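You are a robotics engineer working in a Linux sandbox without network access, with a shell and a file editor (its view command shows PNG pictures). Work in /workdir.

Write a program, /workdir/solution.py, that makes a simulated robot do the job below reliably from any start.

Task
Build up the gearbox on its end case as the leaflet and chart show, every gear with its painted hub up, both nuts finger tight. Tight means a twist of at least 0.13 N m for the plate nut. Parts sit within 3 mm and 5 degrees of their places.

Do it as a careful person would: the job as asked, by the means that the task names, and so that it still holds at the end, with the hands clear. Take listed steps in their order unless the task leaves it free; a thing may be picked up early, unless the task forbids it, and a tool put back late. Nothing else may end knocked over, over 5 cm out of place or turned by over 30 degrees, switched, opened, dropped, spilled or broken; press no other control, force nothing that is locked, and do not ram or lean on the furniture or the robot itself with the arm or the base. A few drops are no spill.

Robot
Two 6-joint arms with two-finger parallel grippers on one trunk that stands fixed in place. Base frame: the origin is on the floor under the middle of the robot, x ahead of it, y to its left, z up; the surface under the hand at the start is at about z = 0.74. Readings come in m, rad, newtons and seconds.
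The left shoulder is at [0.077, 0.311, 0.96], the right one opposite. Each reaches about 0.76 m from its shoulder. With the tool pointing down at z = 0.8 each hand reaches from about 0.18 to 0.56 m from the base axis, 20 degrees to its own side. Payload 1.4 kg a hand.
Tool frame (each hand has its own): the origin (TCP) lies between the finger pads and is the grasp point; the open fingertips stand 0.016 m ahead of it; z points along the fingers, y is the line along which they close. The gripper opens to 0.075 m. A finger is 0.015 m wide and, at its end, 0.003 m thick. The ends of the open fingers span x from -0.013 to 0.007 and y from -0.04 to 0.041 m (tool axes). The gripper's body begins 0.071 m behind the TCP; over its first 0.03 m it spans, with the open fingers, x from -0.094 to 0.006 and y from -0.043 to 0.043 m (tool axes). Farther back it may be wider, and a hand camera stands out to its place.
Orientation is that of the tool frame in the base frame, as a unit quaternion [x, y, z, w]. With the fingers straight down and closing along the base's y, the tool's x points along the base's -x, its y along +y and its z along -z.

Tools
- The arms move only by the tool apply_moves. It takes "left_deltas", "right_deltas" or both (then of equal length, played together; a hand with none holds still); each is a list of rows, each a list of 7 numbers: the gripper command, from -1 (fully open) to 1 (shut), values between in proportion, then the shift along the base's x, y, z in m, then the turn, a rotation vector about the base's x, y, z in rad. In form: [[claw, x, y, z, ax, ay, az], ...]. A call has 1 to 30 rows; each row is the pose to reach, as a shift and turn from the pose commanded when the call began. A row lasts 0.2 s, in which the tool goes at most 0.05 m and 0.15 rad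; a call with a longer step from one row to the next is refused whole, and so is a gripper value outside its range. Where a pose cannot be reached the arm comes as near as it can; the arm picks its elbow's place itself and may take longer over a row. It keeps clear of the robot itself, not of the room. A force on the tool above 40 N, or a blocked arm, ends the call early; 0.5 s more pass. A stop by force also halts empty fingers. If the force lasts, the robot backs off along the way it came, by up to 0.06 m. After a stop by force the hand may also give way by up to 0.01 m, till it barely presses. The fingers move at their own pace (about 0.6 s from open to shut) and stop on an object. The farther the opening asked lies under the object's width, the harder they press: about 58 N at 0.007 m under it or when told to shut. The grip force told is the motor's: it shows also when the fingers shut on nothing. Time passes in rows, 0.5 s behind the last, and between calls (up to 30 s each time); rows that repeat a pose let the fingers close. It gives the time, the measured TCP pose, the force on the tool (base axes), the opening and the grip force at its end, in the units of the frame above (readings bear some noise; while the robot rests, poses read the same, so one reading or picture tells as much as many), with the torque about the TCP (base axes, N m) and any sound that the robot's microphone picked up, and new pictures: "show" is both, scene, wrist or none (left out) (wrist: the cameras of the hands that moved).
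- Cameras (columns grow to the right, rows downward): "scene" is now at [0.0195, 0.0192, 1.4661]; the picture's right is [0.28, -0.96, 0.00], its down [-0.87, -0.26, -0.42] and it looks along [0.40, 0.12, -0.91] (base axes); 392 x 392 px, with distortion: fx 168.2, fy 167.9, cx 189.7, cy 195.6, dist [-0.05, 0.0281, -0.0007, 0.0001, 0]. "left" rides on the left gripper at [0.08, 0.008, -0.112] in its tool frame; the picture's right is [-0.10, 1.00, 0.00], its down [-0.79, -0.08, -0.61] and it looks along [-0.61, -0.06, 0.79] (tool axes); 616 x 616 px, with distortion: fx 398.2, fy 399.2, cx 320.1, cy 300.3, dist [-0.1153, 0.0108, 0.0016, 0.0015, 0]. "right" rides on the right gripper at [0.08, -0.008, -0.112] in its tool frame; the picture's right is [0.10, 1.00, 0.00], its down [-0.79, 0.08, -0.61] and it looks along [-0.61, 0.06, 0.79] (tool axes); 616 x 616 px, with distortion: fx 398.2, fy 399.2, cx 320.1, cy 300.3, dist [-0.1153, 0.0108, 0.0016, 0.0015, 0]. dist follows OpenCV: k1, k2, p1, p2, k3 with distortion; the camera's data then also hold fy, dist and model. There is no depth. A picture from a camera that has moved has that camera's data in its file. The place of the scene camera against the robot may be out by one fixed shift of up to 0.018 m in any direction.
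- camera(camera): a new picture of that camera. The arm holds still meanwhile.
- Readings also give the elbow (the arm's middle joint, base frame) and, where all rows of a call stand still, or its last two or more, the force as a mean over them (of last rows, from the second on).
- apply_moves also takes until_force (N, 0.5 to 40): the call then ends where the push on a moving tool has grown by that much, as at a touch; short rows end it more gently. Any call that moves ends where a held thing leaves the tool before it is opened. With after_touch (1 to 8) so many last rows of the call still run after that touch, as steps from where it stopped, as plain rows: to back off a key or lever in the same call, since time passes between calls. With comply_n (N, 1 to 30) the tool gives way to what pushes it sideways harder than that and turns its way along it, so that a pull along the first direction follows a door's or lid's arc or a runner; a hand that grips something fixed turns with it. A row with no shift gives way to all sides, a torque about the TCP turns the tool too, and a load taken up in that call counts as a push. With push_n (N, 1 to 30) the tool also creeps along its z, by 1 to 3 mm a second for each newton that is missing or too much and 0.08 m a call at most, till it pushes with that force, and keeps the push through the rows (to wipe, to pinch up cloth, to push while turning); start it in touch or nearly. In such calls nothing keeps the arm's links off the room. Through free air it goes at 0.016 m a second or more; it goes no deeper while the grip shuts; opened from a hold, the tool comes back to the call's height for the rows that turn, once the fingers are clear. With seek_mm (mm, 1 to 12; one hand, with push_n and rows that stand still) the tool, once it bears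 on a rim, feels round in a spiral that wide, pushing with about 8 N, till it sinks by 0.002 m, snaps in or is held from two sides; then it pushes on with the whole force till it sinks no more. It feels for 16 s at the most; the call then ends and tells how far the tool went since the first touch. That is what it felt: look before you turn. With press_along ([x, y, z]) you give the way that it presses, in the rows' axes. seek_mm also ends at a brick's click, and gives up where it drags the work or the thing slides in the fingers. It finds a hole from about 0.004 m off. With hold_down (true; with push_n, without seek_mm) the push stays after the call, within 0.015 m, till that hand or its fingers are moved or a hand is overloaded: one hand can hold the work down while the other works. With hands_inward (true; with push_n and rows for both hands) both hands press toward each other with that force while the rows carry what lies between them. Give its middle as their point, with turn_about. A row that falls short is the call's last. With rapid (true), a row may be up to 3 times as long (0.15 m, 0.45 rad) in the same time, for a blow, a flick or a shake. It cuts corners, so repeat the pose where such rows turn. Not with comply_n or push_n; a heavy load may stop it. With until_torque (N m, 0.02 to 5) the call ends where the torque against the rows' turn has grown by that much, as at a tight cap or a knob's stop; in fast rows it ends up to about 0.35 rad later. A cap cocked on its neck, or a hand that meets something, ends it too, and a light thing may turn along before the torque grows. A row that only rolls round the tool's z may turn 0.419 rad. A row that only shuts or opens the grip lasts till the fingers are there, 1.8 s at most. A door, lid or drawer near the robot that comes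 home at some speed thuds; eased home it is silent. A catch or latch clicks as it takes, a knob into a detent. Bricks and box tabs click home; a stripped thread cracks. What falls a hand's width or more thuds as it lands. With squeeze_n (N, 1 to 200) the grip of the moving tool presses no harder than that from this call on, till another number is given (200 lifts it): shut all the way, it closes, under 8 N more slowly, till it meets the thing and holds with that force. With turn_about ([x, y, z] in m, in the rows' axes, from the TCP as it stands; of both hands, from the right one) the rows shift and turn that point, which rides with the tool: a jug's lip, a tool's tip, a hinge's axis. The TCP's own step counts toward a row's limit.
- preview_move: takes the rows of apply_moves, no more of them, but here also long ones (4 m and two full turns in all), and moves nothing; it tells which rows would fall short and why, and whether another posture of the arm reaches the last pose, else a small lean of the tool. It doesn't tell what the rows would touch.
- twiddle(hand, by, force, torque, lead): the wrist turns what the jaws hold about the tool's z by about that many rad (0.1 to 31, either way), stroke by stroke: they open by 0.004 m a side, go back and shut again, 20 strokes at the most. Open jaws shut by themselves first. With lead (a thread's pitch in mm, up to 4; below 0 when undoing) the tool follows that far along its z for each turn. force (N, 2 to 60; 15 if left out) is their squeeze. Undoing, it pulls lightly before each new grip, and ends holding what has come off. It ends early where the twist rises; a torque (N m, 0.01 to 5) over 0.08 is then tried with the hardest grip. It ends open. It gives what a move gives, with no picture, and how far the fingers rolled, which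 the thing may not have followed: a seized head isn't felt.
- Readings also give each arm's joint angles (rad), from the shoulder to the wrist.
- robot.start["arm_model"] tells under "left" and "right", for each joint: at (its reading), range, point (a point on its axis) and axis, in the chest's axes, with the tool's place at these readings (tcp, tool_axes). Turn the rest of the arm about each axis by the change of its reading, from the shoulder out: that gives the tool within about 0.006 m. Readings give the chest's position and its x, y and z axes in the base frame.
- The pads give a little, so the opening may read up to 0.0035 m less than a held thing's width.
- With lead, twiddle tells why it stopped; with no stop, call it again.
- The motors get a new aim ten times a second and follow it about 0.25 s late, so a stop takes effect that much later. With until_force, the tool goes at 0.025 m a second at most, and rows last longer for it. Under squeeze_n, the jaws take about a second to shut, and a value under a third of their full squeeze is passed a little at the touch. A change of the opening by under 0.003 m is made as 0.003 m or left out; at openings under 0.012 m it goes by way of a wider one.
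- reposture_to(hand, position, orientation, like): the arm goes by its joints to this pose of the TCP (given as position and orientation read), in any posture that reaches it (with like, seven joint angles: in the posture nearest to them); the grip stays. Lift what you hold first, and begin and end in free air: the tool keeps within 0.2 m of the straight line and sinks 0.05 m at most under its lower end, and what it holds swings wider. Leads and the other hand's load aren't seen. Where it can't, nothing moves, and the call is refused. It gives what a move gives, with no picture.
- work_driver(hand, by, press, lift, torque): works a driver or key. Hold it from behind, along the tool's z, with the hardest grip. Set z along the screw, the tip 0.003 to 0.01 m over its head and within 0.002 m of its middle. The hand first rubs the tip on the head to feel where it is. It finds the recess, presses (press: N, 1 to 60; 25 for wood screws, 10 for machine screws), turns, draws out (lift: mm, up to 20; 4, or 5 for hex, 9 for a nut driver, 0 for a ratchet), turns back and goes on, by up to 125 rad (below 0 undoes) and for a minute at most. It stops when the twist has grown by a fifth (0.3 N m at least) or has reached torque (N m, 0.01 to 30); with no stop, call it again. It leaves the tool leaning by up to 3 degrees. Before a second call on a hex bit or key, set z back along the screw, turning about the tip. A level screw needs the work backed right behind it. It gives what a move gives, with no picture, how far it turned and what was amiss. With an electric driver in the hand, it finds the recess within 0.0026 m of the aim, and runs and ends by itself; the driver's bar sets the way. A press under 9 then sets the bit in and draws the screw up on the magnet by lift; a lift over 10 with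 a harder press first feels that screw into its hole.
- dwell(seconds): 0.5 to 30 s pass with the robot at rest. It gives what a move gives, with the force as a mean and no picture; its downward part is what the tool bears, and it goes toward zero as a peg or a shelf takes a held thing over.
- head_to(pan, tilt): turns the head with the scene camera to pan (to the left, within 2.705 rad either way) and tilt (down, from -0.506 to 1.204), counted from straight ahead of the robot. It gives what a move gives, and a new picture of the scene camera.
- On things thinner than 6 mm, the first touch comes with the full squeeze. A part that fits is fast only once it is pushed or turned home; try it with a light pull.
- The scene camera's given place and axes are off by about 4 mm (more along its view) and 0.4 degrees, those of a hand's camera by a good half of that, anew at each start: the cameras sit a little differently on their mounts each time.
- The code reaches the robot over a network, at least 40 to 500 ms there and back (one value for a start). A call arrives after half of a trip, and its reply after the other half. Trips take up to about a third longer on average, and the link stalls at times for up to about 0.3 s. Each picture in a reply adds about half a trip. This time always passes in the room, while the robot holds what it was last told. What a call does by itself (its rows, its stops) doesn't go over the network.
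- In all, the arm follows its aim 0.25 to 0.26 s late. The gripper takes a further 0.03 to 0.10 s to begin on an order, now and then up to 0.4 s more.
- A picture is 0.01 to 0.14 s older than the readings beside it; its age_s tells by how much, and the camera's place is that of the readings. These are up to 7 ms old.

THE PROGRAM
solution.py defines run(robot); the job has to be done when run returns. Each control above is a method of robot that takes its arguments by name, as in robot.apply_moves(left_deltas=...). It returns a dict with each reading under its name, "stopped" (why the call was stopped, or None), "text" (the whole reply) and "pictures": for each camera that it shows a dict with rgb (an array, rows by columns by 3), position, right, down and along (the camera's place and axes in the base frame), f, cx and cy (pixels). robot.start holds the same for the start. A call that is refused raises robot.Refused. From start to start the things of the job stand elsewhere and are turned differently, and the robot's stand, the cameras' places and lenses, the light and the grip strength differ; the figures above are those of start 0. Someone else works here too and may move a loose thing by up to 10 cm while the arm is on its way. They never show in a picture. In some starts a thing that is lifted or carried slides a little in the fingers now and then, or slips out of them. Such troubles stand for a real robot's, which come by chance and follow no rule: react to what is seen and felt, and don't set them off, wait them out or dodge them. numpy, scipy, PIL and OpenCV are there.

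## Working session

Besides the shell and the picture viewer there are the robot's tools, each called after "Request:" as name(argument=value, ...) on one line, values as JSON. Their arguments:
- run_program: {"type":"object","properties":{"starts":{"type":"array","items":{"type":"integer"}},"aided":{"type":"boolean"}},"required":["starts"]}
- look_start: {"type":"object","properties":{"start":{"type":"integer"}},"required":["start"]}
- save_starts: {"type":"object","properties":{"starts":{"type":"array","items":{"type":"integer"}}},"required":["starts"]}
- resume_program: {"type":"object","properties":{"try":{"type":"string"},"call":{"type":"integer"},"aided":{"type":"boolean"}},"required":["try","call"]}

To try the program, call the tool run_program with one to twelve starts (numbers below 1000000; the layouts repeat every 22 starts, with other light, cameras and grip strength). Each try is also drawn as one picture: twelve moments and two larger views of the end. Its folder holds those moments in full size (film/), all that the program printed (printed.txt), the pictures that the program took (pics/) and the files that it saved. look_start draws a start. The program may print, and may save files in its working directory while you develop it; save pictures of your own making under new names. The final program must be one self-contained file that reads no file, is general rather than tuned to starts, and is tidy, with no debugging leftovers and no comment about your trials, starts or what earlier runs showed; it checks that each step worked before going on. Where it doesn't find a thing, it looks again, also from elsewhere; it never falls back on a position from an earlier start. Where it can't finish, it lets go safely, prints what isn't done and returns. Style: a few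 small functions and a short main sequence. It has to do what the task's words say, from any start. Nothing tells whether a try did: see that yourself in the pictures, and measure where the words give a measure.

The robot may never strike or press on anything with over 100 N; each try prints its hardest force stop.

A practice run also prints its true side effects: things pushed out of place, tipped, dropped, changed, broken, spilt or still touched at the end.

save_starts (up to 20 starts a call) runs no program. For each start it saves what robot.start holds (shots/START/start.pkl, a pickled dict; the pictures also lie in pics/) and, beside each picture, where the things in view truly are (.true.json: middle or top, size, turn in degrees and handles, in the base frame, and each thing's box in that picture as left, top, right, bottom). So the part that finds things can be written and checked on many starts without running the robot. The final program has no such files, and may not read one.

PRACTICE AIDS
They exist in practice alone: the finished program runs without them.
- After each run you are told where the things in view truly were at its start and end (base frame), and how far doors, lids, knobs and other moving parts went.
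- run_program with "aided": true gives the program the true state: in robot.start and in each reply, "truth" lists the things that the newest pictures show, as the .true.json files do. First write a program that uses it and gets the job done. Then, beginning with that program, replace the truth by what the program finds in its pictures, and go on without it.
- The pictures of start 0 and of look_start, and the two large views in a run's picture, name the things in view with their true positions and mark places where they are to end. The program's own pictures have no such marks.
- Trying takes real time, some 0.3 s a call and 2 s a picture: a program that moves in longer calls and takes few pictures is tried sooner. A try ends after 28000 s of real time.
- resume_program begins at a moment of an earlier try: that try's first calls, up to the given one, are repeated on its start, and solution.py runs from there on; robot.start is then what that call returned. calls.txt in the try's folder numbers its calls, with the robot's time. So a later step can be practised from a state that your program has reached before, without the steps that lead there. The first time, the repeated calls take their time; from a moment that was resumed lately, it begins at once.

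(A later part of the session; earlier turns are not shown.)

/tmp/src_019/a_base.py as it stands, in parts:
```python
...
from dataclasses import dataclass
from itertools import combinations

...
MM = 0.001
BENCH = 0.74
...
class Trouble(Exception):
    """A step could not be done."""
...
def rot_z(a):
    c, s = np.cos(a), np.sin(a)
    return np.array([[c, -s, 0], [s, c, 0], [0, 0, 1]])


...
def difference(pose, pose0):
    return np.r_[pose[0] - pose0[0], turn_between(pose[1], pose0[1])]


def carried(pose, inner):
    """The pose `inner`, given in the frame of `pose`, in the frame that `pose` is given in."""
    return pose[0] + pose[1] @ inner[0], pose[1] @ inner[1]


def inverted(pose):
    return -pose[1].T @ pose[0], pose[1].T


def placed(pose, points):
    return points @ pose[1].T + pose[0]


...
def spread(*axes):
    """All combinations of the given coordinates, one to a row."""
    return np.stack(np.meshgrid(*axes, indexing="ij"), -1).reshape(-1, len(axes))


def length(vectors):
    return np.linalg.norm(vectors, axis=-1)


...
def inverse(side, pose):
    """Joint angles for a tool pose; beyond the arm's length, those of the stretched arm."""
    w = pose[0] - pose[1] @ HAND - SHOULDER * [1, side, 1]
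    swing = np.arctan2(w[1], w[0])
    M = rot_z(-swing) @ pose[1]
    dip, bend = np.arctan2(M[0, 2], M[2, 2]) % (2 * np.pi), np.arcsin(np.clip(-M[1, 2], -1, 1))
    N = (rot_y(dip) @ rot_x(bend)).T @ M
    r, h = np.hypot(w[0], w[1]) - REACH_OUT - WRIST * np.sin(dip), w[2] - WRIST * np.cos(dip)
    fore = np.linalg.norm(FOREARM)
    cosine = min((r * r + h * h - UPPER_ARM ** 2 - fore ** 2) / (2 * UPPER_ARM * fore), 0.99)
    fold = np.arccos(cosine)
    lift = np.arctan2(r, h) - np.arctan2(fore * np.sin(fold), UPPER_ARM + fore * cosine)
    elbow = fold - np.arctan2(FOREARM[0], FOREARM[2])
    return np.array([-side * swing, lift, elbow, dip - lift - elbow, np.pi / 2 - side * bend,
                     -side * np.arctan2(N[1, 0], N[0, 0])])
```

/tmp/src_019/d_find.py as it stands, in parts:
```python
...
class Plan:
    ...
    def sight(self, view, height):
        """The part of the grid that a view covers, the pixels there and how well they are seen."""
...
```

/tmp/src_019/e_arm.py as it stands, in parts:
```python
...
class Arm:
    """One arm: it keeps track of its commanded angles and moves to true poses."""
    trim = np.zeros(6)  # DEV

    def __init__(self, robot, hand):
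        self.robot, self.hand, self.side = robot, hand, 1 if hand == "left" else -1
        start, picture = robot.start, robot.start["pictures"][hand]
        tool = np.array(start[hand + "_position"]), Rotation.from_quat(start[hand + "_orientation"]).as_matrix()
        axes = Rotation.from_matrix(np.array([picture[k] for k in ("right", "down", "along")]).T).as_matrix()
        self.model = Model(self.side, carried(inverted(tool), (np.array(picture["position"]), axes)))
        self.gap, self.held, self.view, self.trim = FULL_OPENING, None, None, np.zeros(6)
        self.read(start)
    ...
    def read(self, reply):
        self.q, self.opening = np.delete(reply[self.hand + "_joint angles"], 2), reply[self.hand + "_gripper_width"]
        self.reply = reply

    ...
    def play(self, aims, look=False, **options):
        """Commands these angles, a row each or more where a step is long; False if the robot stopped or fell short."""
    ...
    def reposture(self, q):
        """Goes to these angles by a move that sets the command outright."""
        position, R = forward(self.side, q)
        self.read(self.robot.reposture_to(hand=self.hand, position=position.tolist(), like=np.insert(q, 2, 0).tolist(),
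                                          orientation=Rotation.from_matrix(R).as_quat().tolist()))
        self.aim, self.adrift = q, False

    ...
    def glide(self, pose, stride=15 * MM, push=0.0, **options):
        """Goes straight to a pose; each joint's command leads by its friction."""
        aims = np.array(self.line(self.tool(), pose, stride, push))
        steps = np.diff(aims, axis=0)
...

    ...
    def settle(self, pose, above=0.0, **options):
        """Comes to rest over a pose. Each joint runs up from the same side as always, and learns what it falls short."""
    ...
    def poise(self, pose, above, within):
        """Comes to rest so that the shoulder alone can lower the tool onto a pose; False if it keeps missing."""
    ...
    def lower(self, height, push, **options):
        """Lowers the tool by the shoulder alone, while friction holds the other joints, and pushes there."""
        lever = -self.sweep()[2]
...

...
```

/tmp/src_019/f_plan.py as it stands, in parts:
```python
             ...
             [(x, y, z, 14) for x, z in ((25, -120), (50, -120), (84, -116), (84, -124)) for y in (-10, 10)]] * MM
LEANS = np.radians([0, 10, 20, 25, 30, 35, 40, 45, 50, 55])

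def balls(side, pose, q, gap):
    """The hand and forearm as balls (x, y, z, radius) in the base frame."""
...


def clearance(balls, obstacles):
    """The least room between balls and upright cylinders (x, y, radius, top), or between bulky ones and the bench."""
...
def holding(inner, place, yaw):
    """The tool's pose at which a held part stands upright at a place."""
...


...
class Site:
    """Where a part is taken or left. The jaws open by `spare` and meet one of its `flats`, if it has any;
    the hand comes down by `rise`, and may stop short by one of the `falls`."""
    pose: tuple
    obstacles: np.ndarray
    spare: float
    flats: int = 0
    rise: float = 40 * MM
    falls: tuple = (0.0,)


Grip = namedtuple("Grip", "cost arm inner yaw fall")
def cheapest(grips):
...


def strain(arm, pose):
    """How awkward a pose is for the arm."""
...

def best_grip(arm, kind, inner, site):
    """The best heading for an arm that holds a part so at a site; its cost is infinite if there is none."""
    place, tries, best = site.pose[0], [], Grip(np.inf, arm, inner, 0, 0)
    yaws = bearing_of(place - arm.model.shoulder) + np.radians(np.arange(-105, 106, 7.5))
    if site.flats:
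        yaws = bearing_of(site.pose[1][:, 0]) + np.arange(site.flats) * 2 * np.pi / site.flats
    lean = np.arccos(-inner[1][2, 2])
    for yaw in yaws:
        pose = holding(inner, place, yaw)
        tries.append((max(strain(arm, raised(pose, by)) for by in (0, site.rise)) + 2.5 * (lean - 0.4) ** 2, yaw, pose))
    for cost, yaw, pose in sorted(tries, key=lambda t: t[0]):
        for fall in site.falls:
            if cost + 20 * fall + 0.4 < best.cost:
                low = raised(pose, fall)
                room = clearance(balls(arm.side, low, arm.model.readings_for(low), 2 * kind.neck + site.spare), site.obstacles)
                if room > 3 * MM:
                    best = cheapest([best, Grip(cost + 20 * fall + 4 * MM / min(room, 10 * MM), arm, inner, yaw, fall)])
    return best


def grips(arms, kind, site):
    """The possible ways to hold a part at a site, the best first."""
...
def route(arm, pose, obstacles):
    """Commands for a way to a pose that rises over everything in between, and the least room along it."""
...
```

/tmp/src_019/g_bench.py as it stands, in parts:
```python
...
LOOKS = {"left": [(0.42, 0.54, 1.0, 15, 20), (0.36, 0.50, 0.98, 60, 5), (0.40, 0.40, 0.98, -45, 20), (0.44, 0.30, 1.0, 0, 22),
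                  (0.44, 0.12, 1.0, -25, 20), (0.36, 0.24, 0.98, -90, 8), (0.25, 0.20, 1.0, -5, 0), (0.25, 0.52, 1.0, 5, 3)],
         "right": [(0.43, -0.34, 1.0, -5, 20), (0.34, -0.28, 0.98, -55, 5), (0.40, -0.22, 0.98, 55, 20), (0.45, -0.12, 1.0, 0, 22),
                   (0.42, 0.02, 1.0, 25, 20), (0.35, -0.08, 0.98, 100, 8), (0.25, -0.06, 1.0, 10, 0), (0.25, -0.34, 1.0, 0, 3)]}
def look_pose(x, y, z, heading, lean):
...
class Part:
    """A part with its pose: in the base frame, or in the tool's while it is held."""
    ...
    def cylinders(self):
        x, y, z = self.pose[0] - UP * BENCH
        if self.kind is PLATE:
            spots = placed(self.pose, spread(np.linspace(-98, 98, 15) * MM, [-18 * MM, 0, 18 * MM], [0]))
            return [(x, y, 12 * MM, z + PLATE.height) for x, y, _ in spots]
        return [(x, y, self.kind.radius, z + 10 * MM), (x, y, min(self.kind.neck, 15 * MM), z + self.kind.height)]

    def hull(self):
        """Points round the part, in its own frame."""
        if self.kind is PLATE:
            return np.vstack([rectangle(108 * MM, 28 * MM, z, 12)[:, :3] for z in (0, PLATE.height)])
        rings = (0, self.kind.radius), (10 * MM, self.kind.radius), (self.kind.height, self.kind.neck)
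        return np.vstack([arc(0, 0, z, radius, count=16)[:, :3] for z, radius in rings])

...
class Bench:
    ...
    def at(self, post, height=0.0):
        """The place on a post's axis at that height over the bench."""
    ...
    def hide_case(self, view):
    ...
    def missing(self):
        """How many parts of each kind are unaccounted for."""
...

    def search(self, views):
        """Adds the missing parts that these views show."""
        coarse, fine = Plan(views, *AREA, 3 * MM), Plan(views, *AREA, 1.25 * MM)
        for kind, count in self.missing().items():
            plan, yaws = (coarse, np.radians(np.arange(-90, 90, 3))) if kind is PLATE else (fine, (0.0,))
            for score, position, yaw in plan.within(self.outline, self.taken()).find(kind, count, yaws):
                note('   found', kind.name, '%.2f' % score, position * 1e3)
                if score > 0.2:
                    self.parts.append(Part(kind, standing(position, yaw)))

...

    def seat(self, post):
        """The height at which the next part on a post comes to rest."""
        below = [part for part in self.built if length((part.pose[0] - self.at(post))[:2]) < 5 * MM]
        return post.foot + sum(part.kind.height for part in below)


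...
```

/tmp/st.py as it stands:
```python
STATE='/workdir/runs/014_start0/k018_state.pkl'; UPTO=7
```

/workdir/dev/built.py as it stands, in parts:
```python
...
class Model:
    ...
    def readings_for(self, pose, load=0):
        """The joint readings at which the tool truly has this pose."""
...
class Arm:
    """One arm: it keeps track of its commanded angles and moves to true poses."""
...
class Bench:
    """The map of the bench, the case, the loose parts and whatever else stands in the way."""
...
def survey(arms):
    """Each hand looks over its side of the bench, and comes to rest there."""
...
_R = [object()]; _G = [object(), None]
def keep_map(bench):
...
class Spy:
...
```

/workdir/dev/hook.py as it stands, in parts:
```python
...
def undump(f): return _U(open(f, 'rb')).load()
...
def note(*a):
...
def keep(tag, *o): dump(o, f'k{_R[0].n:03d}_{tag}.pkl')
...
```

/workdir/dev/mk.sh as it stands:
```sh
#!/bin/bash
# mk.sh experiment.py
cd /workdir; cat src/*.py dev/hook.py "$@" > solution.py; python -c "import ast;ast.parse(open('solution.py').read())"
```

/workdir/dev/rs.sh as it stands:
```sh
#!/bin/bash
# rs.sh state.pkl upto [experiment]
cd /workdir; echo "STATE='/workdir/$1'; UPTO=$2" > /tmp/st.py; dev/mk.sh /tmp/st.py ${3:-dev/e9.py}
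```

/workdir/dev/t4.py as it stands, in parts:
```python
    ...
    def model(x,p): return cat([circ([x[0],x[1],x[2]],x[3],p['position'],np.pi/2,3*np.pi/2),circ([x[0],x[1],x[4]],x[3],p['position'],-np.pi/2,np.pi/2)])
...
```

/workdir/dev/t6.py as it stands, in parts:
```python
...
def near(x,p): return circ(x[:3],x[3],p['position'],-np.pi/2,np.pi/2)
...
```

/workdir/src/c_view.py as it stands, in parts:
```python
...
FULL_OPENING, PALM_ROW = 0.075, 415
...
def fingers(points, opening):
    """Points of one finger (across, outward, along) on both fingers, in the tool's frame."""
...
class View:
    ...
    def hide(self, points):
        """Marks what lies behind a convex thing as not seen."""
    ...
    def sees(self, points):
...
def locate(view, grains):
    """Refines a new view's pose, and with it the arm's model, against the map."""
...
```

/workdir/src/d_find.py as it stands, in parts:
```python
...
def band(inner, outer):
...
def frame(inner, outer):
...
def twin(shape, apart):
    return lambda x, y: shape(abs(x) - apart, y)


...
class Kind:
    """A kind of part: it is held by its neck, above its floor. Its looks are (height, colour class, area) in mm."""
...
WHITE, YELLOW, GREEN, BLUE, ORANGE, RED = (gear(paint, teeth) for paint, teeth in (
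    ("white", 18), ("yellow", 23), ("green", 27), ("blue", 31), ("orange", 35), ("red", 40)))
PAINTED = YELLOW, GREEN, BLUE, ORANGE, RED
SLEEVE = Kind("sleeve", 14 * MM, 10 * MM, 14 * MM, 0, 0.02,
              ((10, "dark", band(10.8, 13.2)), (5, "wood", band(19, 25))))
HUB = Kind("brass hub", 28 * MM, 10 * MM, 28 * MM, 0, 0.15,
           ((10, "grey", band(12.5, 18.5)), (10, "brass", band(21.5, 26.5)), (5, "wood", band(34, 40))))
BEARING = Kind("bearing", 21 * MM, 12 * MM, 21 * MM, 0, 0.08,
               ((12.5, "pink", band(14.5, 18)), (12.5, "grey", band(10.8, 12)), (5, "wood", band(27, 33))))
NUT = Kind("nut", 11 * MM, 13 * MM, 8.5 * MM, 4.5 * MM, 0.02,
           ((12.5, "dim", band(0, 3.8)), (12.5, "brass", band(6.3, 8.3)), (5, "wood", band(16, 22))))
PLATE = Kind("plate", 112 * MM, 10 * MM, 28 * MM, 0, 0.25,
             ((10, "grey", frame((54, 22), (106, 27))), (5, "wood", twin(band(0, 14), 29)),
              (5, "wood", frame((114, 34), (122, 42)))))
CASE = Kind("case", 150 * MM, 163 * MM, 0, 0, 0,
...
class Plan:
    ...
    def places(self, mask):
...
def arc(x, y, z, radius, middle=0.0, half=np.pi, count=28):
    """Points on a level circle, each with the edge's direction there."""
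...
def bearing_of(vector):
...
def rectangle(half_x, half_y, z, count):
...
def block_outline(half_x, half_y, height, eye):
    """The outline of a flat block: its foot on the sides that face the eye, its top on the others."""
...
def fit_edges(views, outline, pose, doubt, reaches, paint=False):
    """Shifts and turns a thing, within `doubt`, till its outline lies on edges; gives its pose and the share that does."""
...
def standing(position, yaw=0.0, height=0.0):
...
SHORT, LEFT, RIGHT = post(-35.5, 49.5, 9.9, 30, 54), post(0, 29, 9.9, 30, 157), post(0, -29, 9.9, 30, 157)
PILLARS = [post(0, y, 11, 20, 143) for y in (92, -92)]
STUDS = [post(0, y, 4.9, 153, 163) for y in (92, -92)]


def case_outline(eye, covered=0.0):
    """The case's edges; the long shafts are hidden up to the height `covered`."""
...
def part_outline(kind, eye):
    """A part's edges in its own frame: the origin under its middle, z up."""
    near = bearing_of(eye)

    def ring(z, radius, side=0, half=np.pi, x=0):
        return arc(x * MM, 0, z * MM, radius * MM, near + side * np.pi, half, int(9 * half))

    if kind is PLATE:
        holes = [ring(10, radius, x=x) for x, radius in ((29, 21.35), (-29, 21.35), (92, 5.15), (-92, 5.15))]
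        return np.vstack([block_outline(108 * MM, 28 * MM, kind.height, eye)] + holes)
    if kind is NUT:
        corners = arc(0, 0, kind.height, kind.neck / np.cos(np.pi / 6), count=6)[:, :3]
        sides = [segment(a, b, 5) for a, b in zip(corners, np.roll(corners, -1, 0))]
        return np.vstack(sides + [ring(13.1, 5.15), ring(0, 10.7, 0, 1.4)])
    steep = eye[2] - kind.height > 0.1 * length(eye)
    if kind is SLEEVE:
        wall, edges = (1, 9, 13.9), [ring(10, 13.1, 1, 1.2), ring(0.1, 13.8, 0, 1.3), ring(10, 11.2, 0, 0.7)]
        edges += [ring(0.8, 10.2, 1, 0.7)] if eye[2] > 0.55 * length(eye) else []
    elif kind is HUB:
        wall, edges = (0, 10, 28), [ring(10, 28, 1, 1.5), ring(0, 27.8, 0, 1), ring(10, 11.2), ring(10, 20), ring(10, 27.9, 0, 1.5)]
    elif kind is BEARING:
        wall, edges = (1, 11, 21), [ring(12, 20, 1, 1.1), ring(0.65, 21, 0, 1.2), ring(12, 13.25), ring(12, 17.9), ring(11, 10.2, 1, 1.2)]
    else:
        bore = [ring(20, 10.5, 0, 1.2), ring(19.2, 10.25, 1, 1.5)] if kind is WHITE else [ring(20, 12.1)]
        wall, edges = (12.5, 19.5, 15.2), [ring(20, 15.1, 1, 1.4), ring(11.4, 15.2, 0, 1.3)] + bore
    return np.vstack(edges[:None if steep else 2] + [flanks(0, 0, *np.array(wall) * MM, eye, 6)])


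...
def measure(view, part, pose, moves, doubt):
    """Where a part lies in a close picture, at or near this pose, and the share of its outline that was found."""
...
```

```bash
cd /workdir && python - <<'E'
p='src/d_find.py'; s=open(p).read()
s=s.replace('''PLATE = Kind("plate", 112 * MM, 10 * MM, 28 * MM, 0, 0.25,
             ((10, "grey", frame((54, 22), (106, 27))), (5, "wood", twin(band(0, 14), 29)),
              (5, "wood", frame((114, 34), (122, 42)))))''','''PLATE = Kind("plate", 112 * MM, 10 * MM, 9 * MM, 3.5 * MM, 0.25,
             ((10, "grey", frame((22, 54), (27, 106))), (5, "wood", twin(band(0, 14), 29)),
              (5, "wood", frame((34, 114), (42, 122)))))''')
s=s.replace("return lambda x, y: shape(abs(x) - apart, y)","return lambda x, y: shape(x, abs(y) - apart)")
s=s.replace('''    def ring(z, radius, side=0, half=np.pi, x=0):
        return arc(x * MM, 0, z * MM,''','''    def ring(z, radius, side=0, half=np.pi, y=0):
        return arc(0, y * MM, z * MM,''')
s=s.replace('''ring(10, radius, x=x) for x, radius in''','''ring(10, radius, y=y) for y, radius in''')
s=s.replace("block_outline(108 * MM, 28 * MM, kind.height, eye)","block_outline(28 * MM, 108 * MM, kind.height, eye)")
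s=s.replace("kind.neck / np.cos(np.pi / 6), count=6)","kind.neck / np.cos(np.pi / 6), np.pi / 6, count=6)")
s=s.replace('''STUDS = [post(0, y, 4.9, 153, 163) for y in (92, -92)]
''','''STUDS = [post(0, y, 4.9, 153, 163) for y in (92, -92)]
MIDDLE = post(0, 0, 0, 143, 163)
''')
open(p,'w').write(s)

p='src/g_bench.py'; s=open(p).read()
s=s.replace("spread(np.linspace(-98, 98, 15) * MM, [-18 * MM, 0, 18 * MM], [0])","spread([-18 * MM, 0, 18 * MM], np.linspace(-98, 98, 15) * MM, [0])")
s=s.replace("rectangle(108 * MM, 28 * MM, z, 12)","rectangle(28 * MM, 108 * MM, z, 12)")
s=s.replace('''    def seat(self, post):''','''    def free_places(self, kind):
        """Poses on the bench that leave room round such a part."""
        obstacles, spots = self.obstacles(), spread(np.arange(0.2, 0.6, 0.025), np.arange(-0.4, 0.6, 0.025))
        for spot, yaw in product(spots, np.radians(np.arange(0, 180, 22.5)) if kind is PLATE else [0.0]):
            own = np.array(Part(kind, standing(spot, yaw)).cylinders())
            room = cdist(own[:, :2], obstacles[:, :2]) - obstacles[:, 2] - own[:, 2:3]
            if room.min() > 20 * MM and all(cv2.pointPolygonTest(self.outline, c[:2], True) > c[2] + 0.03 for c in own):
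                yield standing(spot, yaw)

    def seat(self, post):''')
open(p,'w').write(s)
p='src/a_base.py'; s=open(p).read()
s=s.replace("from itertools import combinations","from itertools import combinations, product")
open(p,'w').write(s)

p='src/f_plan.py'; s=open(p).read()
s=s.replace('''    the hand comes down by `rise`, and may stop short by one of the `falls`."""''','''    the hand comes down by `rise`, may stop short by one of the `falls`, and turns by `swing` either way."""''')
s=s.replace('''    falls: tuple = (0.0,)
''','''    falls: tuple = (0.0,)
    swing: float = 0.0
''')
a=s.index("    lean = np.arccos(-inner[1][2, 2])"); b=s.index("    return best\n\n\ndef grips")
s=s[:a]+'''    lean = np.arccos(-inner[1][2, 2])
    for yaw in yaws:
        poses = [holding(inner, place, yaw + by) for by in {-site.swing, 0, site.swing}]
        cost = max(strain(arm, raised(pose, by)) for pose in poses for by in (0, site.rise))
        tries.append((cost + 2.5 * (lean - 0.4) ** 2, yaw, poses))
    for cost, yaw, poses in sorted(tries, key=lambda t: t[0]):
        for fall in site.falls:
            if cost + 20 * fall + 0.4 < best.cost:
                room = min(clearance(balls(arm.side, low, arm.model.readings_for(low), 2 * kind.neck + site.spare), site.obstacles)
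                           for low in (raised(pose, fall) for pose in poses))
                if room > 3 * MM:
                    best = cheapest([best, Grip(cost + 20 * fall + 4 * MM / min(room, 10 * MM), arm, inner, yaw, fall)])
'''+s[b:]
open(p,'w').write(s)
p='src/e_arm.py'; s=open(p).read()
s=s.replace("    trim = np.zeros(6)  # DEV\n","")
open(p,'w').write(s)
E
cat > src/h_work.py <<'E'
# ---------------------------------------------------------------- taking parts and standing them down

HOVER = 14 * MM
STEPS = np.arange(-8, 8.1, 0.8) * MM
STROKE = np.radians(120)


def travel(arm, bench, pose, look=True):
    """Takes the hand over everything to a pose, and there a picture."""
    if arm.adrift:
        arm.glide(raised(arm.tool(), max(0.96 - arm.tool()[0][2], 0)), 0.035)
        arm.reposture(arm.aim)
    room, aims = route(arm, pose, bench.obstacles())
    if room < 19 * MM:
        note('  room', room * 1e3)
    if room < 6 * MM:
        raise Trouble(f"the {arm.hand} arm has no free way")
    done = arm.play(aims + aims[-1:], look)
    check_grip(arm)
    if not done:
        raise Trouble(f"the {arm.hand} arm was stopped on its way")
    if look:
        orient(arm, bench)


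def check_grip(arm):
    if arm.held and arm.opening < 2 * arm.held.kind.neck - 7 * MM:
        kind, arm.held = arm.held.kind, None
        raise Trouble(f"the {kind.name} slipped out")


def park(arms, bench, but=None):
    """Takes the arms to their resting places."""
    for arm in arms:
        rest = look_pose(*LOOKS[arm.hand][-1])
        if arm is not but:
            if length(arm.tool()[0] - rest[0]) > 0.04:
                travel(arm, bench, rest, look=False)
            arm.adrift = True


def orient(arm, bench):
    """Places the arm's newest picture on the map."""
    view, clear = arm.view, arm.view.clear.copy()
    bench.hide_case(view)
    if arm.held:
        view.hide(arm.held.balls(view.tool())[:, :3])
    before = view.tool()
    count = locate(view, bench.grains)
    view.clear = clear
    note('   loc', count, difference(view.tool(), before) * 1e3)


def loose_site(bench, part):
    return Site(part.pose, bench.obstacles(part), 12 * MM, 2 if part.kind is PLATE else 0)


def post_site(bench, kind, post):
    seat = bench.seat(post)
    pose, rise = (bench.at(post, seat), bench.case[1]), post.top + HOVER - seat
    if kind is PLATE:
        return Site(pose, bench.obstacles(), 2 * MM, 2, rise, (10 * MM,))
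    if kind is NUT:
        return Site(pose, bench.obstacles(), 16 * MM, 0, rise, swing=STROKE / 2)
    falls = np.arange(4 * MM, np.clip(post.top - seat - 10 * MM, 5 * MM, 55 * MM), 8 * MM)
    return Site(pose, bench.obstacles(), 10 * MM, 0, rise, tuple(falls))


def through_cost(bench, part, puts):
    """The cost of the best way to take a loose part and keep that hold for one of the grips `puts`, and its first grip."""
    site = loose_site(bench, part)
    ways = [(take.cost + put.cost, take) for put in puts for take in [best_grip(put.arm, part.kind, put.inner, site)]]
    return min(ways, key=lambda way: way[0], default=(np.inf, None))


def choose(arms, bench, kind, puts):
    """The handiest part of a kind and the grip to take it with; it may have to be stood down on its way."""
    loose = [part for part in bench.parts if part.kind is kind]
    ways = [(*through_cost(bench, part, puts), part) for part in loose]
    if all(way[0] == np.inf for way in ways):
        ways = [(take.cost, take, part) for part in loose for take in grips(arms, kind, loose_site(bench, part))]
    if not ways or not puts:
        raise Trouble(f"no {kind.name} can be brought to its place")
    return min(ways, key=lambda way: way[0])[1:]


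def inspect(arm, bench, part, grip):
    """Measures a loose part from close by; gives the grip that fits it as it lies."""
    turns = {NUT: np.radians(np.arange(-30, 30, 6)), PLATE: np.radians(np.arange(-3, 3.1, 1))}.get(part.kind, [0])
    travel(arm, bench, raised(holding(grip.inner, part.pose[0], grip.yaw), 40 * MM))
    keep('see', arm.view, part)
    pose, share = measure(arm.view, part, part.pose, spread(STEPS, STEPS, [0], [0], [0], turns),
                          [2 * MM, 2 * MM, 0.4 * MM, 0, 0, 0.05])
    note('   see %.2f' % share, difference(pose, part.pose) * 1e3)
    if share < 0.4:
        bench.parts.remove(part)
        raise Trouble(f"the {part.kind.name} is not where it was")
    change, part.pose = difference(pose, part.pose), pose
    return grip._replace(yaw=grip.yaw + change[5]) if part.kind is PLATE else grip


def pick(bench, part, grip):
    """Takes a loose part, after a close look at it."""
    arm, kind = grip.arm, part.kind
    arm.gap = 2 * kind.neck + 12 * MM
    grip = inspect(arm, bench, part, grip)
    low = holding(grip.inner, part.pose[0], grip.yaw)
    arm.glide(raised(low, 17 * MM), 10 * MM)
    arm.poise(low, 12 * MM, 2 * MM)
    arm.lower(low[0][2], 0 if kind.floor and kind not in PAINTED else 1)
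    arm.grip(0)
    bench.parts.remove(part)
    off = difference(arm.tool(), low)
    note('   down', off * 1e3, 'width %.1f' % (arm.opening * 1e3), arm.reply[arm.hand + '_force'])
    if abs(arm.opening - 2 * kind.neck + 1.0 * MM) > 3 * MM or off[2] > 4 * MM:
        raise Trouble(f"the {kind.name} was not gripped well")
    yaw = grip.yaw
    if kind is NUT:
        yaw += (bearing_of(part.pose[1][:, 0]) - yaw + np.pi / 6) % (np.pi / 3) - np.pi / 6
    position, R = carried(inverted(arm.tool()), (part.pose[0], rot_z(yaw)))
    arm.held = Part(kind, (position * [1, 0, 1], R))


def stand_down(arm, bench, puts):
    """Stands the held part on a free place from which one of the grips `puts` can fetch it."""
    kind, ways = arm.held.kind, []
    for pose in sorted(bench.free_places(kind), key=lambda pose: length(pose[0] - [0.38, puts[0].arm.side * 0.15, BENCH]))[:60]:
        leave = best_grip(arm, kind, arm.held.pose, loose_site(bench, Part(kind, pose)))
        if leave.cost < np.inf and len(ways) < 8:
            ways.append((leave.cost + through_cost(bench, Part(kind, pose), puts[:4])[0], leave, pose))
    if not ways:
        raise Trouble(f"there is no place for the {kind.name}")
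    _, leave, pose = min(ways, key=lambda way: way[0])
    low = holding(leave.inner, pose[0], leave.yaw)
    note('   stand', pose[0] * 1e3, np.degrees(leave.yaw))
    travel(arm, bench, raised(low, 25 * MM), look=False)
    arm.settle(low, 12 * MM)
    arm.lower(low[0][2], 0.5)
    position, R = carried(arm.tool(), arm.held.pose)
    bench.parts.append(Part(kind, standing(position, bearing_of(R[:, 0]))))
    arm.held = None
    arm.grip(2 * kind.neck + 12 * MM)
    arm.glide(raised(low, 30 * MM))


def look_again(arms, bench, near):
    """Looks for what is missing: first round a place, then all over the bench."""
    sights = sorted(zip(bench.grains, [(arm, look) for arm in arms for look in LOOKS[arm.hand]]),
                    key=lambda sight: length(sight[0].view.pose[0] - near) + 1 - sight[0].view.sees(near[None])[0])
    views = []
    for batch, least in ((sights[:2], 0.4), (sights[2:5], 0.3), (sights[5:], 0.2)):
        if not bench.missing():
            return
        for _, (arm, look) in sorted(batch, key=lambda sight: sight[1][0].side):
            park(arms, bench, but=arm)
            arm.gap = FULL_OPENING
            travel(arm, bench, look_pose(*look))
            bench.hide_case(arm.view)
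            views.append(arm.view)
        keep('look', views, bench)
        bench.search(views, least)


E
cat > src/i_build.py <<'E'
# ---------------------------------------------------------------- putting parts in their places

def check_hold(arm):
    """Measures in the newest picture how the part now lies in the fingers."""
    check_grip(arm)
    view, tool = arm.view, arm.view.tool()
    slips = spread(STEPS, [0], STEPS, [0], np.linspace(-0.4, 0.4, 17), [0]) @ block_diag(tool[1], tool[1]).T
    pose, share = measure(view, arm.held, carried(tool, arm.held.pose), slips, [1.2 * MM] * 3 + [0.02] * 3)
    inner = carried(inverted(tool), pose)
    note('   held %.2f' % share, difference(inner, arm.held.pose) * 1e3)
    if share > 0.45:
        arm.held.pose = inner
    view.hide(arm.held.balls(tool)[:, :3])


def check_case(view, bench):
    """The case's pose as this picture has it."""
    case, share = fit_edges([view], lambda eye: case_outline(eye, bench.seat(RIGHT)), bench.case, [1 * MM] * 3 + [0.002] * 3, (4, 3, 2))
    note('   case %.2f' % share, difference(case, bench.case) * 1e3)
    return case if share > 0.3 else bench.case


def hover(arm, bench, post):
    """Holds the part upright over a post and measures both; gives the tool's pose for each height of the part there."""
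    kind = arm.held.kind
    site = post_site(bench, kind, post)
    for _ in range(4):
        grip = best_grip(arm, kind, arm.held.pose, site)
        if grip.cost == np.inf:
            break
        yaw = grip.yaw + site.swing
        over = holding(grip.inner, bench.at(post, post.top + HOVER), yaw)
        if arm.adrift or length(difference(over, arm.tool()) * [1, 1, 0.3, 0.1, 0.1, 0.1]) > 0.02:
            travel(arm, bench, over, look=False)
        arm.settle(over, look=True)
        keep('over', arm.view, arm.held, bench.case, bench.seat(LEFT))
        check_hold(arm)
        if length(difference(arm.held.pose, grip.inner)[3:]) < 0.08:
            case, inner = check_case(arm.view, bench), arm.held.pose
            return grip, case, lambda height, by=0.0: holding(inner, placed(case, [post.x, post.y, height]), yaw + by)
    raise Trouble(f"the {kind.name} cannot be brought to its place in this hold")


def enter(arm, bench, post, depth):
    """Lowers the held part till it has gone on a post by some depth."""
    for _ in range(5):
        grip, case, pose_at = hover(arm, bench, post)
        top = pose_at(post.top)
        if arm.poise(top, 9 * MM, 1.2 * MM):
            arm.lower(top[0][2] - 7 * MM, 1.5)
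            off = difference(arm.tool(), top)
            note('   on', off * 1e3, arm.reply[arm.hand + '_force'])
            check_grip(arm)
            if off[2] < -depth and length(off[:2]) < 5 * MM:
                return grip, case, pose_at
        arm.glide(pose_at(post.top + HOVER), 8 * MM)
    raise Trouble(f"the {arm.held.kind.name} did not go on")


def thread(arm, bench, post):
    """Puts the held part on a shaft, takes it as far down as the hand can follow, and lets it go."""
    kind, seat = arm.held.kind, bench.seat(post)
    grip, case, pose_at = enter(arm, bench, post, 3.5 * MM)
    arm.glide(pose_at(seat + grip.fall), 6 * MM, push=0.5)
    note('   low', difference(arm.tool(), pose_at(seat + grip.fall)) * 1e3, arm.reply[arm.hand + '_force'])
    arm.held = None
    arm.grip(2 * kind.neck + 10 * MM, look=True)
    part = Part(kind, (placed(case, [post.x, post.y, seat]), case[1]))
    keep('after', arm.view, [part], case)
    arm.view.hide(placed(case, np.vstack([arc(post.x, post.y, z, post.radius)[:, :3] for z in (seat + kind.height, post.top + 0.01)])))
    pose, share = measure(arm.view, part, part.pose, spread([0], [0], np.arange(-10, 60, 0.5) * MM, *[[0]] * 3), [1 * MM] * 3 + [0] * 3)
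    note('   seat %.2f' % share, (pose[0] - part.pose[0]) * 1e3)
    bench.built.append(Part(kind, (bench.at(post, seat), bench.case[1])))
    arm.glide(pose_at(post.top + HOVER), 20 * MM)


def fit(arms, bench, kind, post, mount):
    """Fetches a part and mounts it; after a mishap it is stood down or looked for, and fetched anew."""
    puts = grips(arms, kind, post_site(bench, kind, post))
    for _ in range(8):
        take, part = choose(arms, bench, kind, puts)
        arm = take.arm
        note('  >', kind.name, arm.hand, 'cost %.1f' % take.cost, np.degrees([np.arccos(-take.inner[1][2, 2]), take.yaw]))
        try:
            park(arms, bench, but=arm)
            pick(bench, part, take)
            return mount(arm, bench, post)
        except Trouble as trouble:
            note(trouble)
        if arm.held:
            stand_down(arm, bench, puts)
        else:
            arm.grip(2 * kind.neck + 12 * MM)
            look_again(arms, bench, np.r_[arm.tool()[0][:2], BENCH])
    raise Trouble(f"the {kind.name} could not be fitted")


STACK = [(YELLOW, SHORT), (RED, RIGHT), (WHITE, LEFT), (HUB, RIGHT), (SLEEVE, LEFT), (ORANGE, RIGHT), (YELLOW, LEFT),
         (SLEEVE, RIGHT), (SLEEVE, LEFT), (BLUE, RIGHT), (GREEN, LEFT), (HUB, RIGHT), (SLEEVE, LEFT), (GREEN, RIGHT),
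         (BLUE, LEFT), (BEARING, RIGHT), (BEARING, LEFT)]
ORDER = [(kind, post, thread) for kind, post in STACK] + [(PLATE, MIDDLE, None)] + [(NUT, stud, None) for stud in STUDS]


E
sed -i 's/def search(self, views):/def search(self, views, least=0.2):/; s/if score > 0.2:/if score > least:/' src/g_bench.py
sed -i '/^PUSH=1.0/d' dev/hook.py
cat > dev/t23.py <<'E'
import sys; sys.path.insert(0,'/workdir/dev')
from lib import *
for r in sys.argv[1:]:
    arms,bench=undump(glob.glob(r+'/k018_state.pkl')[0]); bench.built=[]
    if int(r.split('/')[-1][:3])<=19:
        for p in bench.parts:
            if p.kind is PLATE: p.pose=p.pose[0],p.pose[1]@rot_z(np.pi/2)
    t=time.time(); out=[]
    for kind,post,_ in ORDER:
        puts=grips(arms,kind,post_site(bench,kind,post))
        try:
            take,part=choose(arms,bench,kind,puts)
            put=best_grip(take.arm,kind,take.inner,post_site(bench,kind,post))
            l=np.degrees(np.arccos(-take.inner[1][2,2]))
            if take.cost>2.2 or put.cost>2.2 or kind in(PLATE,NUT) or l>44: out.append('%s %s%.0f take %.1f@%.0f put %.1f@%.0f f%.0f'%(kind.name[:6],take.arm.hand[0],l,take.cost,np.degrees(take.yaw),put.cost,np.degrees(put.yaw),put.fall*1e3))
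        except Trouble as e:
            out.append('!!! %s %d'%(e,len(puts))); part=[p for p in bench.parts if p.kind is kind][0]
        bench.parts.remove(part); bench.built.append(Part(kind,(bench.at(post,bench.seat(post)),bench.case[1])))
    print(r[-7:],'%.0fs'%(time.time()-t),(bench.case[0][:2]*1e3).round(),' | '.join(out))
E
(python dev/t23.py runs/019_start{1,2,3,4,5} runs/014_start0 & python dev/t23.py runs/019_start{6,7,9,10} runs/014_start8; wait)
```

```text
_start6 25s [406. 213.] yellow l50 take 1.1@36 put 1.8@-14 f12 | sleeve r45 take 0.9@10 put 1.5@57 f20 | plate l10 take 0.7@261 put 1.3@0 f10 | nut l20 take 0.5@-17 put 1.3@1 f0 | nut l25 take 0.5@-12 put 1.3@-27 f0
_start7 21s [499. 164.] yellow l50 take 1.0@33 put 1.6@-12 f12 | brass  r50 take 1.0@-2 put 2.6@7 f44 | !!! no brass hub can be brought to its place 14 | plate r50 take 2.0@90 put inf@0 f0 | nut r25 take 0.5@10 put inf@0 f0 | nut r30 take 0.5@16 put inf@0 f0
_start9 22s [493. 104.] yellow l50 take 1.0@27 put 1.6@-20 f12 | sleeve r45 take 0.8@7 put 1.5@15 f4 | !!! no plate can be brought to its place 12 | nut l45 take 1.0@-64 put 2.1@-14 f0 | nut r40 take 0.7@-19 put 1.9@36 f0
start10 24s [406. 203.] yellow l50 take 1.0@36 put 1.8@-16 f12 | sleeve l45 take 0.9@-53 put 1.2@-11 f12 | sleeve r45 take 0.8@10 put 1.4@57 f20 | plate l20 take 0.6@267 put 1.2@-1 f10 | nut l30 take 0.5@-33 put 1.4@-1 f0 | nut l35 take 0.7@-63 put 1.6@-29 f0
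_start8 23s [496.  15.] yellow l50 take 1.0@16 put 1.5@-16 f12 | sleeve r45 take 0.9@7 put 1.2@23 f12 | plate r30 take 0.8@66 put 1.4@0 f10 | nut r20 take 0.5@-19 put inf@0 f0 | !!! no nut can be brought to its place 8
_start1 21s [494. 111.] yellow l50 take 1.0@32 put 1.6@-19 f12 | sleeve r45 take 0.8@16 put 1.6@15 f4 | sleeve r45 take 0.9@10 put 1.3@23 f12 | plate r45 take 1.6@99 put 2.3@-0 f10 | nut l30 take 0.6@-52 put 1.5@-20 f0 | nut r45 take 0.9@17 put 2.1@36 f0
_start2 24s [491.  50.] yellow l45 take 0.8@19 put 1.7@-34 f12 | plate l30 take 0.9@279 put 1.3@-1 f10 | nut r30 take 0.5@13 put inf@0 f0 | nut r30 take 0.7@20 put 1.5@31 f0
_start3 21s [496. 124.] yellow l50 take 1.1@18 put 1.6@-18 f12 | brass  r35 take 0.6@-7 put 2.3@65 f52 | sleeve r45 take 1.0@-13 put 1.4@24 f12 | bearin r45 take 0.8@1 put 1.0@46 f4 | !!! no plate can be brought to its place 11 | nut l25 take 0.5@-48 put 1.3@-11 f0 | nut r45 take 0.8@7 put 2.2@37 f0
_start4 23s [438. 209.] yellow l50 take 1.0@46 put 1.6@-14 f12 | sleeve l45 take 1.0@-49 put 1.1@-17 f12 | plate r20 take 0.7@90 put inf@0 f0 | nut l20 take 0.5@-63 put 1.3@0 f0 | nut l45 take 1.0@-28 put 2.1@-26 f0
_start5 21s [491. 164.] yellow l50 take 1.0@35 put 1.6@-12 f12 | sleeve r45 take 0.9@-1 put 1.3@23 f12 | sleeve r50 take 1.1@-10 put 2.3@64 f52 | sleeve r50 take 1.2@-6 put 1.7@56 f28 | bearin r50 take 1.0@8 put 1.2@49 f4 | plate r20 take 0.7@93 put inf@0 f0 | nut l35 take 0.8@-43 put 1.6@-6 f0 | nut l50 take 1.1@-55 put 2.4@-28 f0
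_start0 24s [404. 210.] yellow l45 take 0.8@33 put 2.0@-22 f12 | bearin r45 take 0.8@11 put 1.1@57 f4 | plate l20 take 0.5@351 put 1.2@-0 f10 | nut l20 take 0.5@-48 put 1.3@-7 f0 | nut r45 take 0.8@22 put 2.2@51 f0/workdir/dev/built.py:128: RuntimeWarning: invalid value encountered in arccos
  fold = np.arccos(cosine)
```

```bash
cd /workdir && ls src && cat > dev/t24.py <<'E'
import sys; sys.path.insert(0,'/workdir/dev')
from lib import *
def state(r):
    arms,bench=undump(glob.glob(r+'/k018_state.pkl')[0]); bench.built=[]
    if int(r.split('/')[-1][:3])<=19:
        for p in bench.parts:
            if p.kind is PLATE: p.pose=p.pose[0],p.pose[1]@rot_z(np.pi/2)
    return arms,bench
if __name__=='__main__':
  for r in sorted(glob.glob('runs/019_start*'))+['runs/014_start0','runs/014_start8']:
    arms,bench=state(r)
    out=[]
    for p in bench.parts:
        d=[length((p.pose[0]-a.model.shoulder)[:2]) for a in arms]
        if p.kind in(PLATE,) or min(d)>0.64: out.append('%s %s yaw %.0f r %.0f/%.0f n=%d'%(p.kind.name,(p.pose[0][:2]*1e3).round(),np.degrees(bearing_of(p.pose[1][:,0])),d[0]*1e3,d[1]*1e3,len(grips(arms,p.kind,loose_site(bench,p)))))
    print(r[-7:],' | '.join(out))
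E
python dev/t24.py 2>&1 | grep -v -e arccos -e Warn
```

```text
a_base.py
b_model.py
c_view.py
d_find.py
e_arm.py
f_plan.py
g_bench.py
h_work.py
i_build.py
_start1 plate [531. -66.] yaw 99 r 596/525 n=7 | sleeve [ 706. -192.] yaw 0 r 812/655 n=3 | nut [ 691. -107.] yaw 0 r 751/660 n=2
start10 plate [336. -19.] yaw 87 r 422/394 n=17
_start2 plate [ 453. -143.] yaw 99 r 592/423 n=13
_start3 plate [625. -71.] yaw 144 r 676/610 n=0
_start4 plate [469.  22.] yaw 90 r 495/520 n=7 | nut [651. -10.] yaw 0 r 667/658 n=4
_start5 plate [482. -39.] yaw 93 r 541/496 n=8 | white gear [653. 547.] yaw 0 r 643/1034 n=3 | sleeve [ 701. -195.] yaw 0 r 810/649 n=3
_start6 plate [341.  40.] yaw 81 r 383/441 n=15
_start7 plate [589. -71.] yaw 90 r 646/576 n=2 | red gear [630. 617.] yaw 0 r 652/1079 n=4 | brass hub [710.  98.] yaw 0 r 681/763 n=0
_start9 plate [635. -66.] yaw 162 r 682/621 n=0
_start0 plate [583. 145.] yaw 171 r 545/687 n=6
_start8 plate [ 493. -201.] yaw 66 r 662/444 n=9 | sleeve [ 713. -217.] yaw 0 r 833/658 n=2 | nut [726. -94.] yaw 0 r 774/697 n=0
```

```bash
cd /workdir && sed -i 's/LEANS = np.radians(\[0, 10, 20, 25, 30, 35, 40, 45, 50, 55\])/LEANS = np.radians([0, 10, 20, 25, 30, 35, 40, 44, 48, 51, 54, 57])/' src/f_plan.py && sed -i 's/cosine = min((r \* r + h \* h - UPPER_ARM \*\* 2 - fore \*\* 2) \/ (2 \* UPPER_ARM \* fore), 0.99)/cosine = np.clip((r * r + h * h - UPPER_ARM ** 2 - fore ** 2) \/ (2 * UPPER_ARM * fore), -1, 0.99)/' src/a_base.py && cat > dev/e6.py <<'E'
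def build(arms,bench,upto):
    try:
        for kind,post,mount in ORDER[len(bench.built):upto]:
            keep('state',arms,bench)
            fit(arms,bench,kind,post,mount)
    except Trouble as e: note('TROUBLE',e)
    except Exception: note(traceback.format_exc())
    keep('state',arms,bench)
    print('built',len(bench.built),'t',_R[0].t)
def run(robot):
    robot=_R[0]=Spy(robot)
    if 'STATE' in globals(): arms,bench=undump(STATE)
    else:
        arms=[Arm(robot,h) for h in('left','right')]
        bench=Bench(survey(arms)); keep_map(bench)
    build(arms,bench,globals().get('UPTO',17))
E
sed -i 's/e9.py/e6.py/' dev/rs.sh; dev/mk.sh dev/e6.py; grep -n "np.clip((r" src/a_base.py
```

```text
127:    cosine = np.clip((r * r + h * h - UPPER_ARM ** 2 - fore ** 2) / (2 * UPPER_ARM * fore), -1, 0.99)
```

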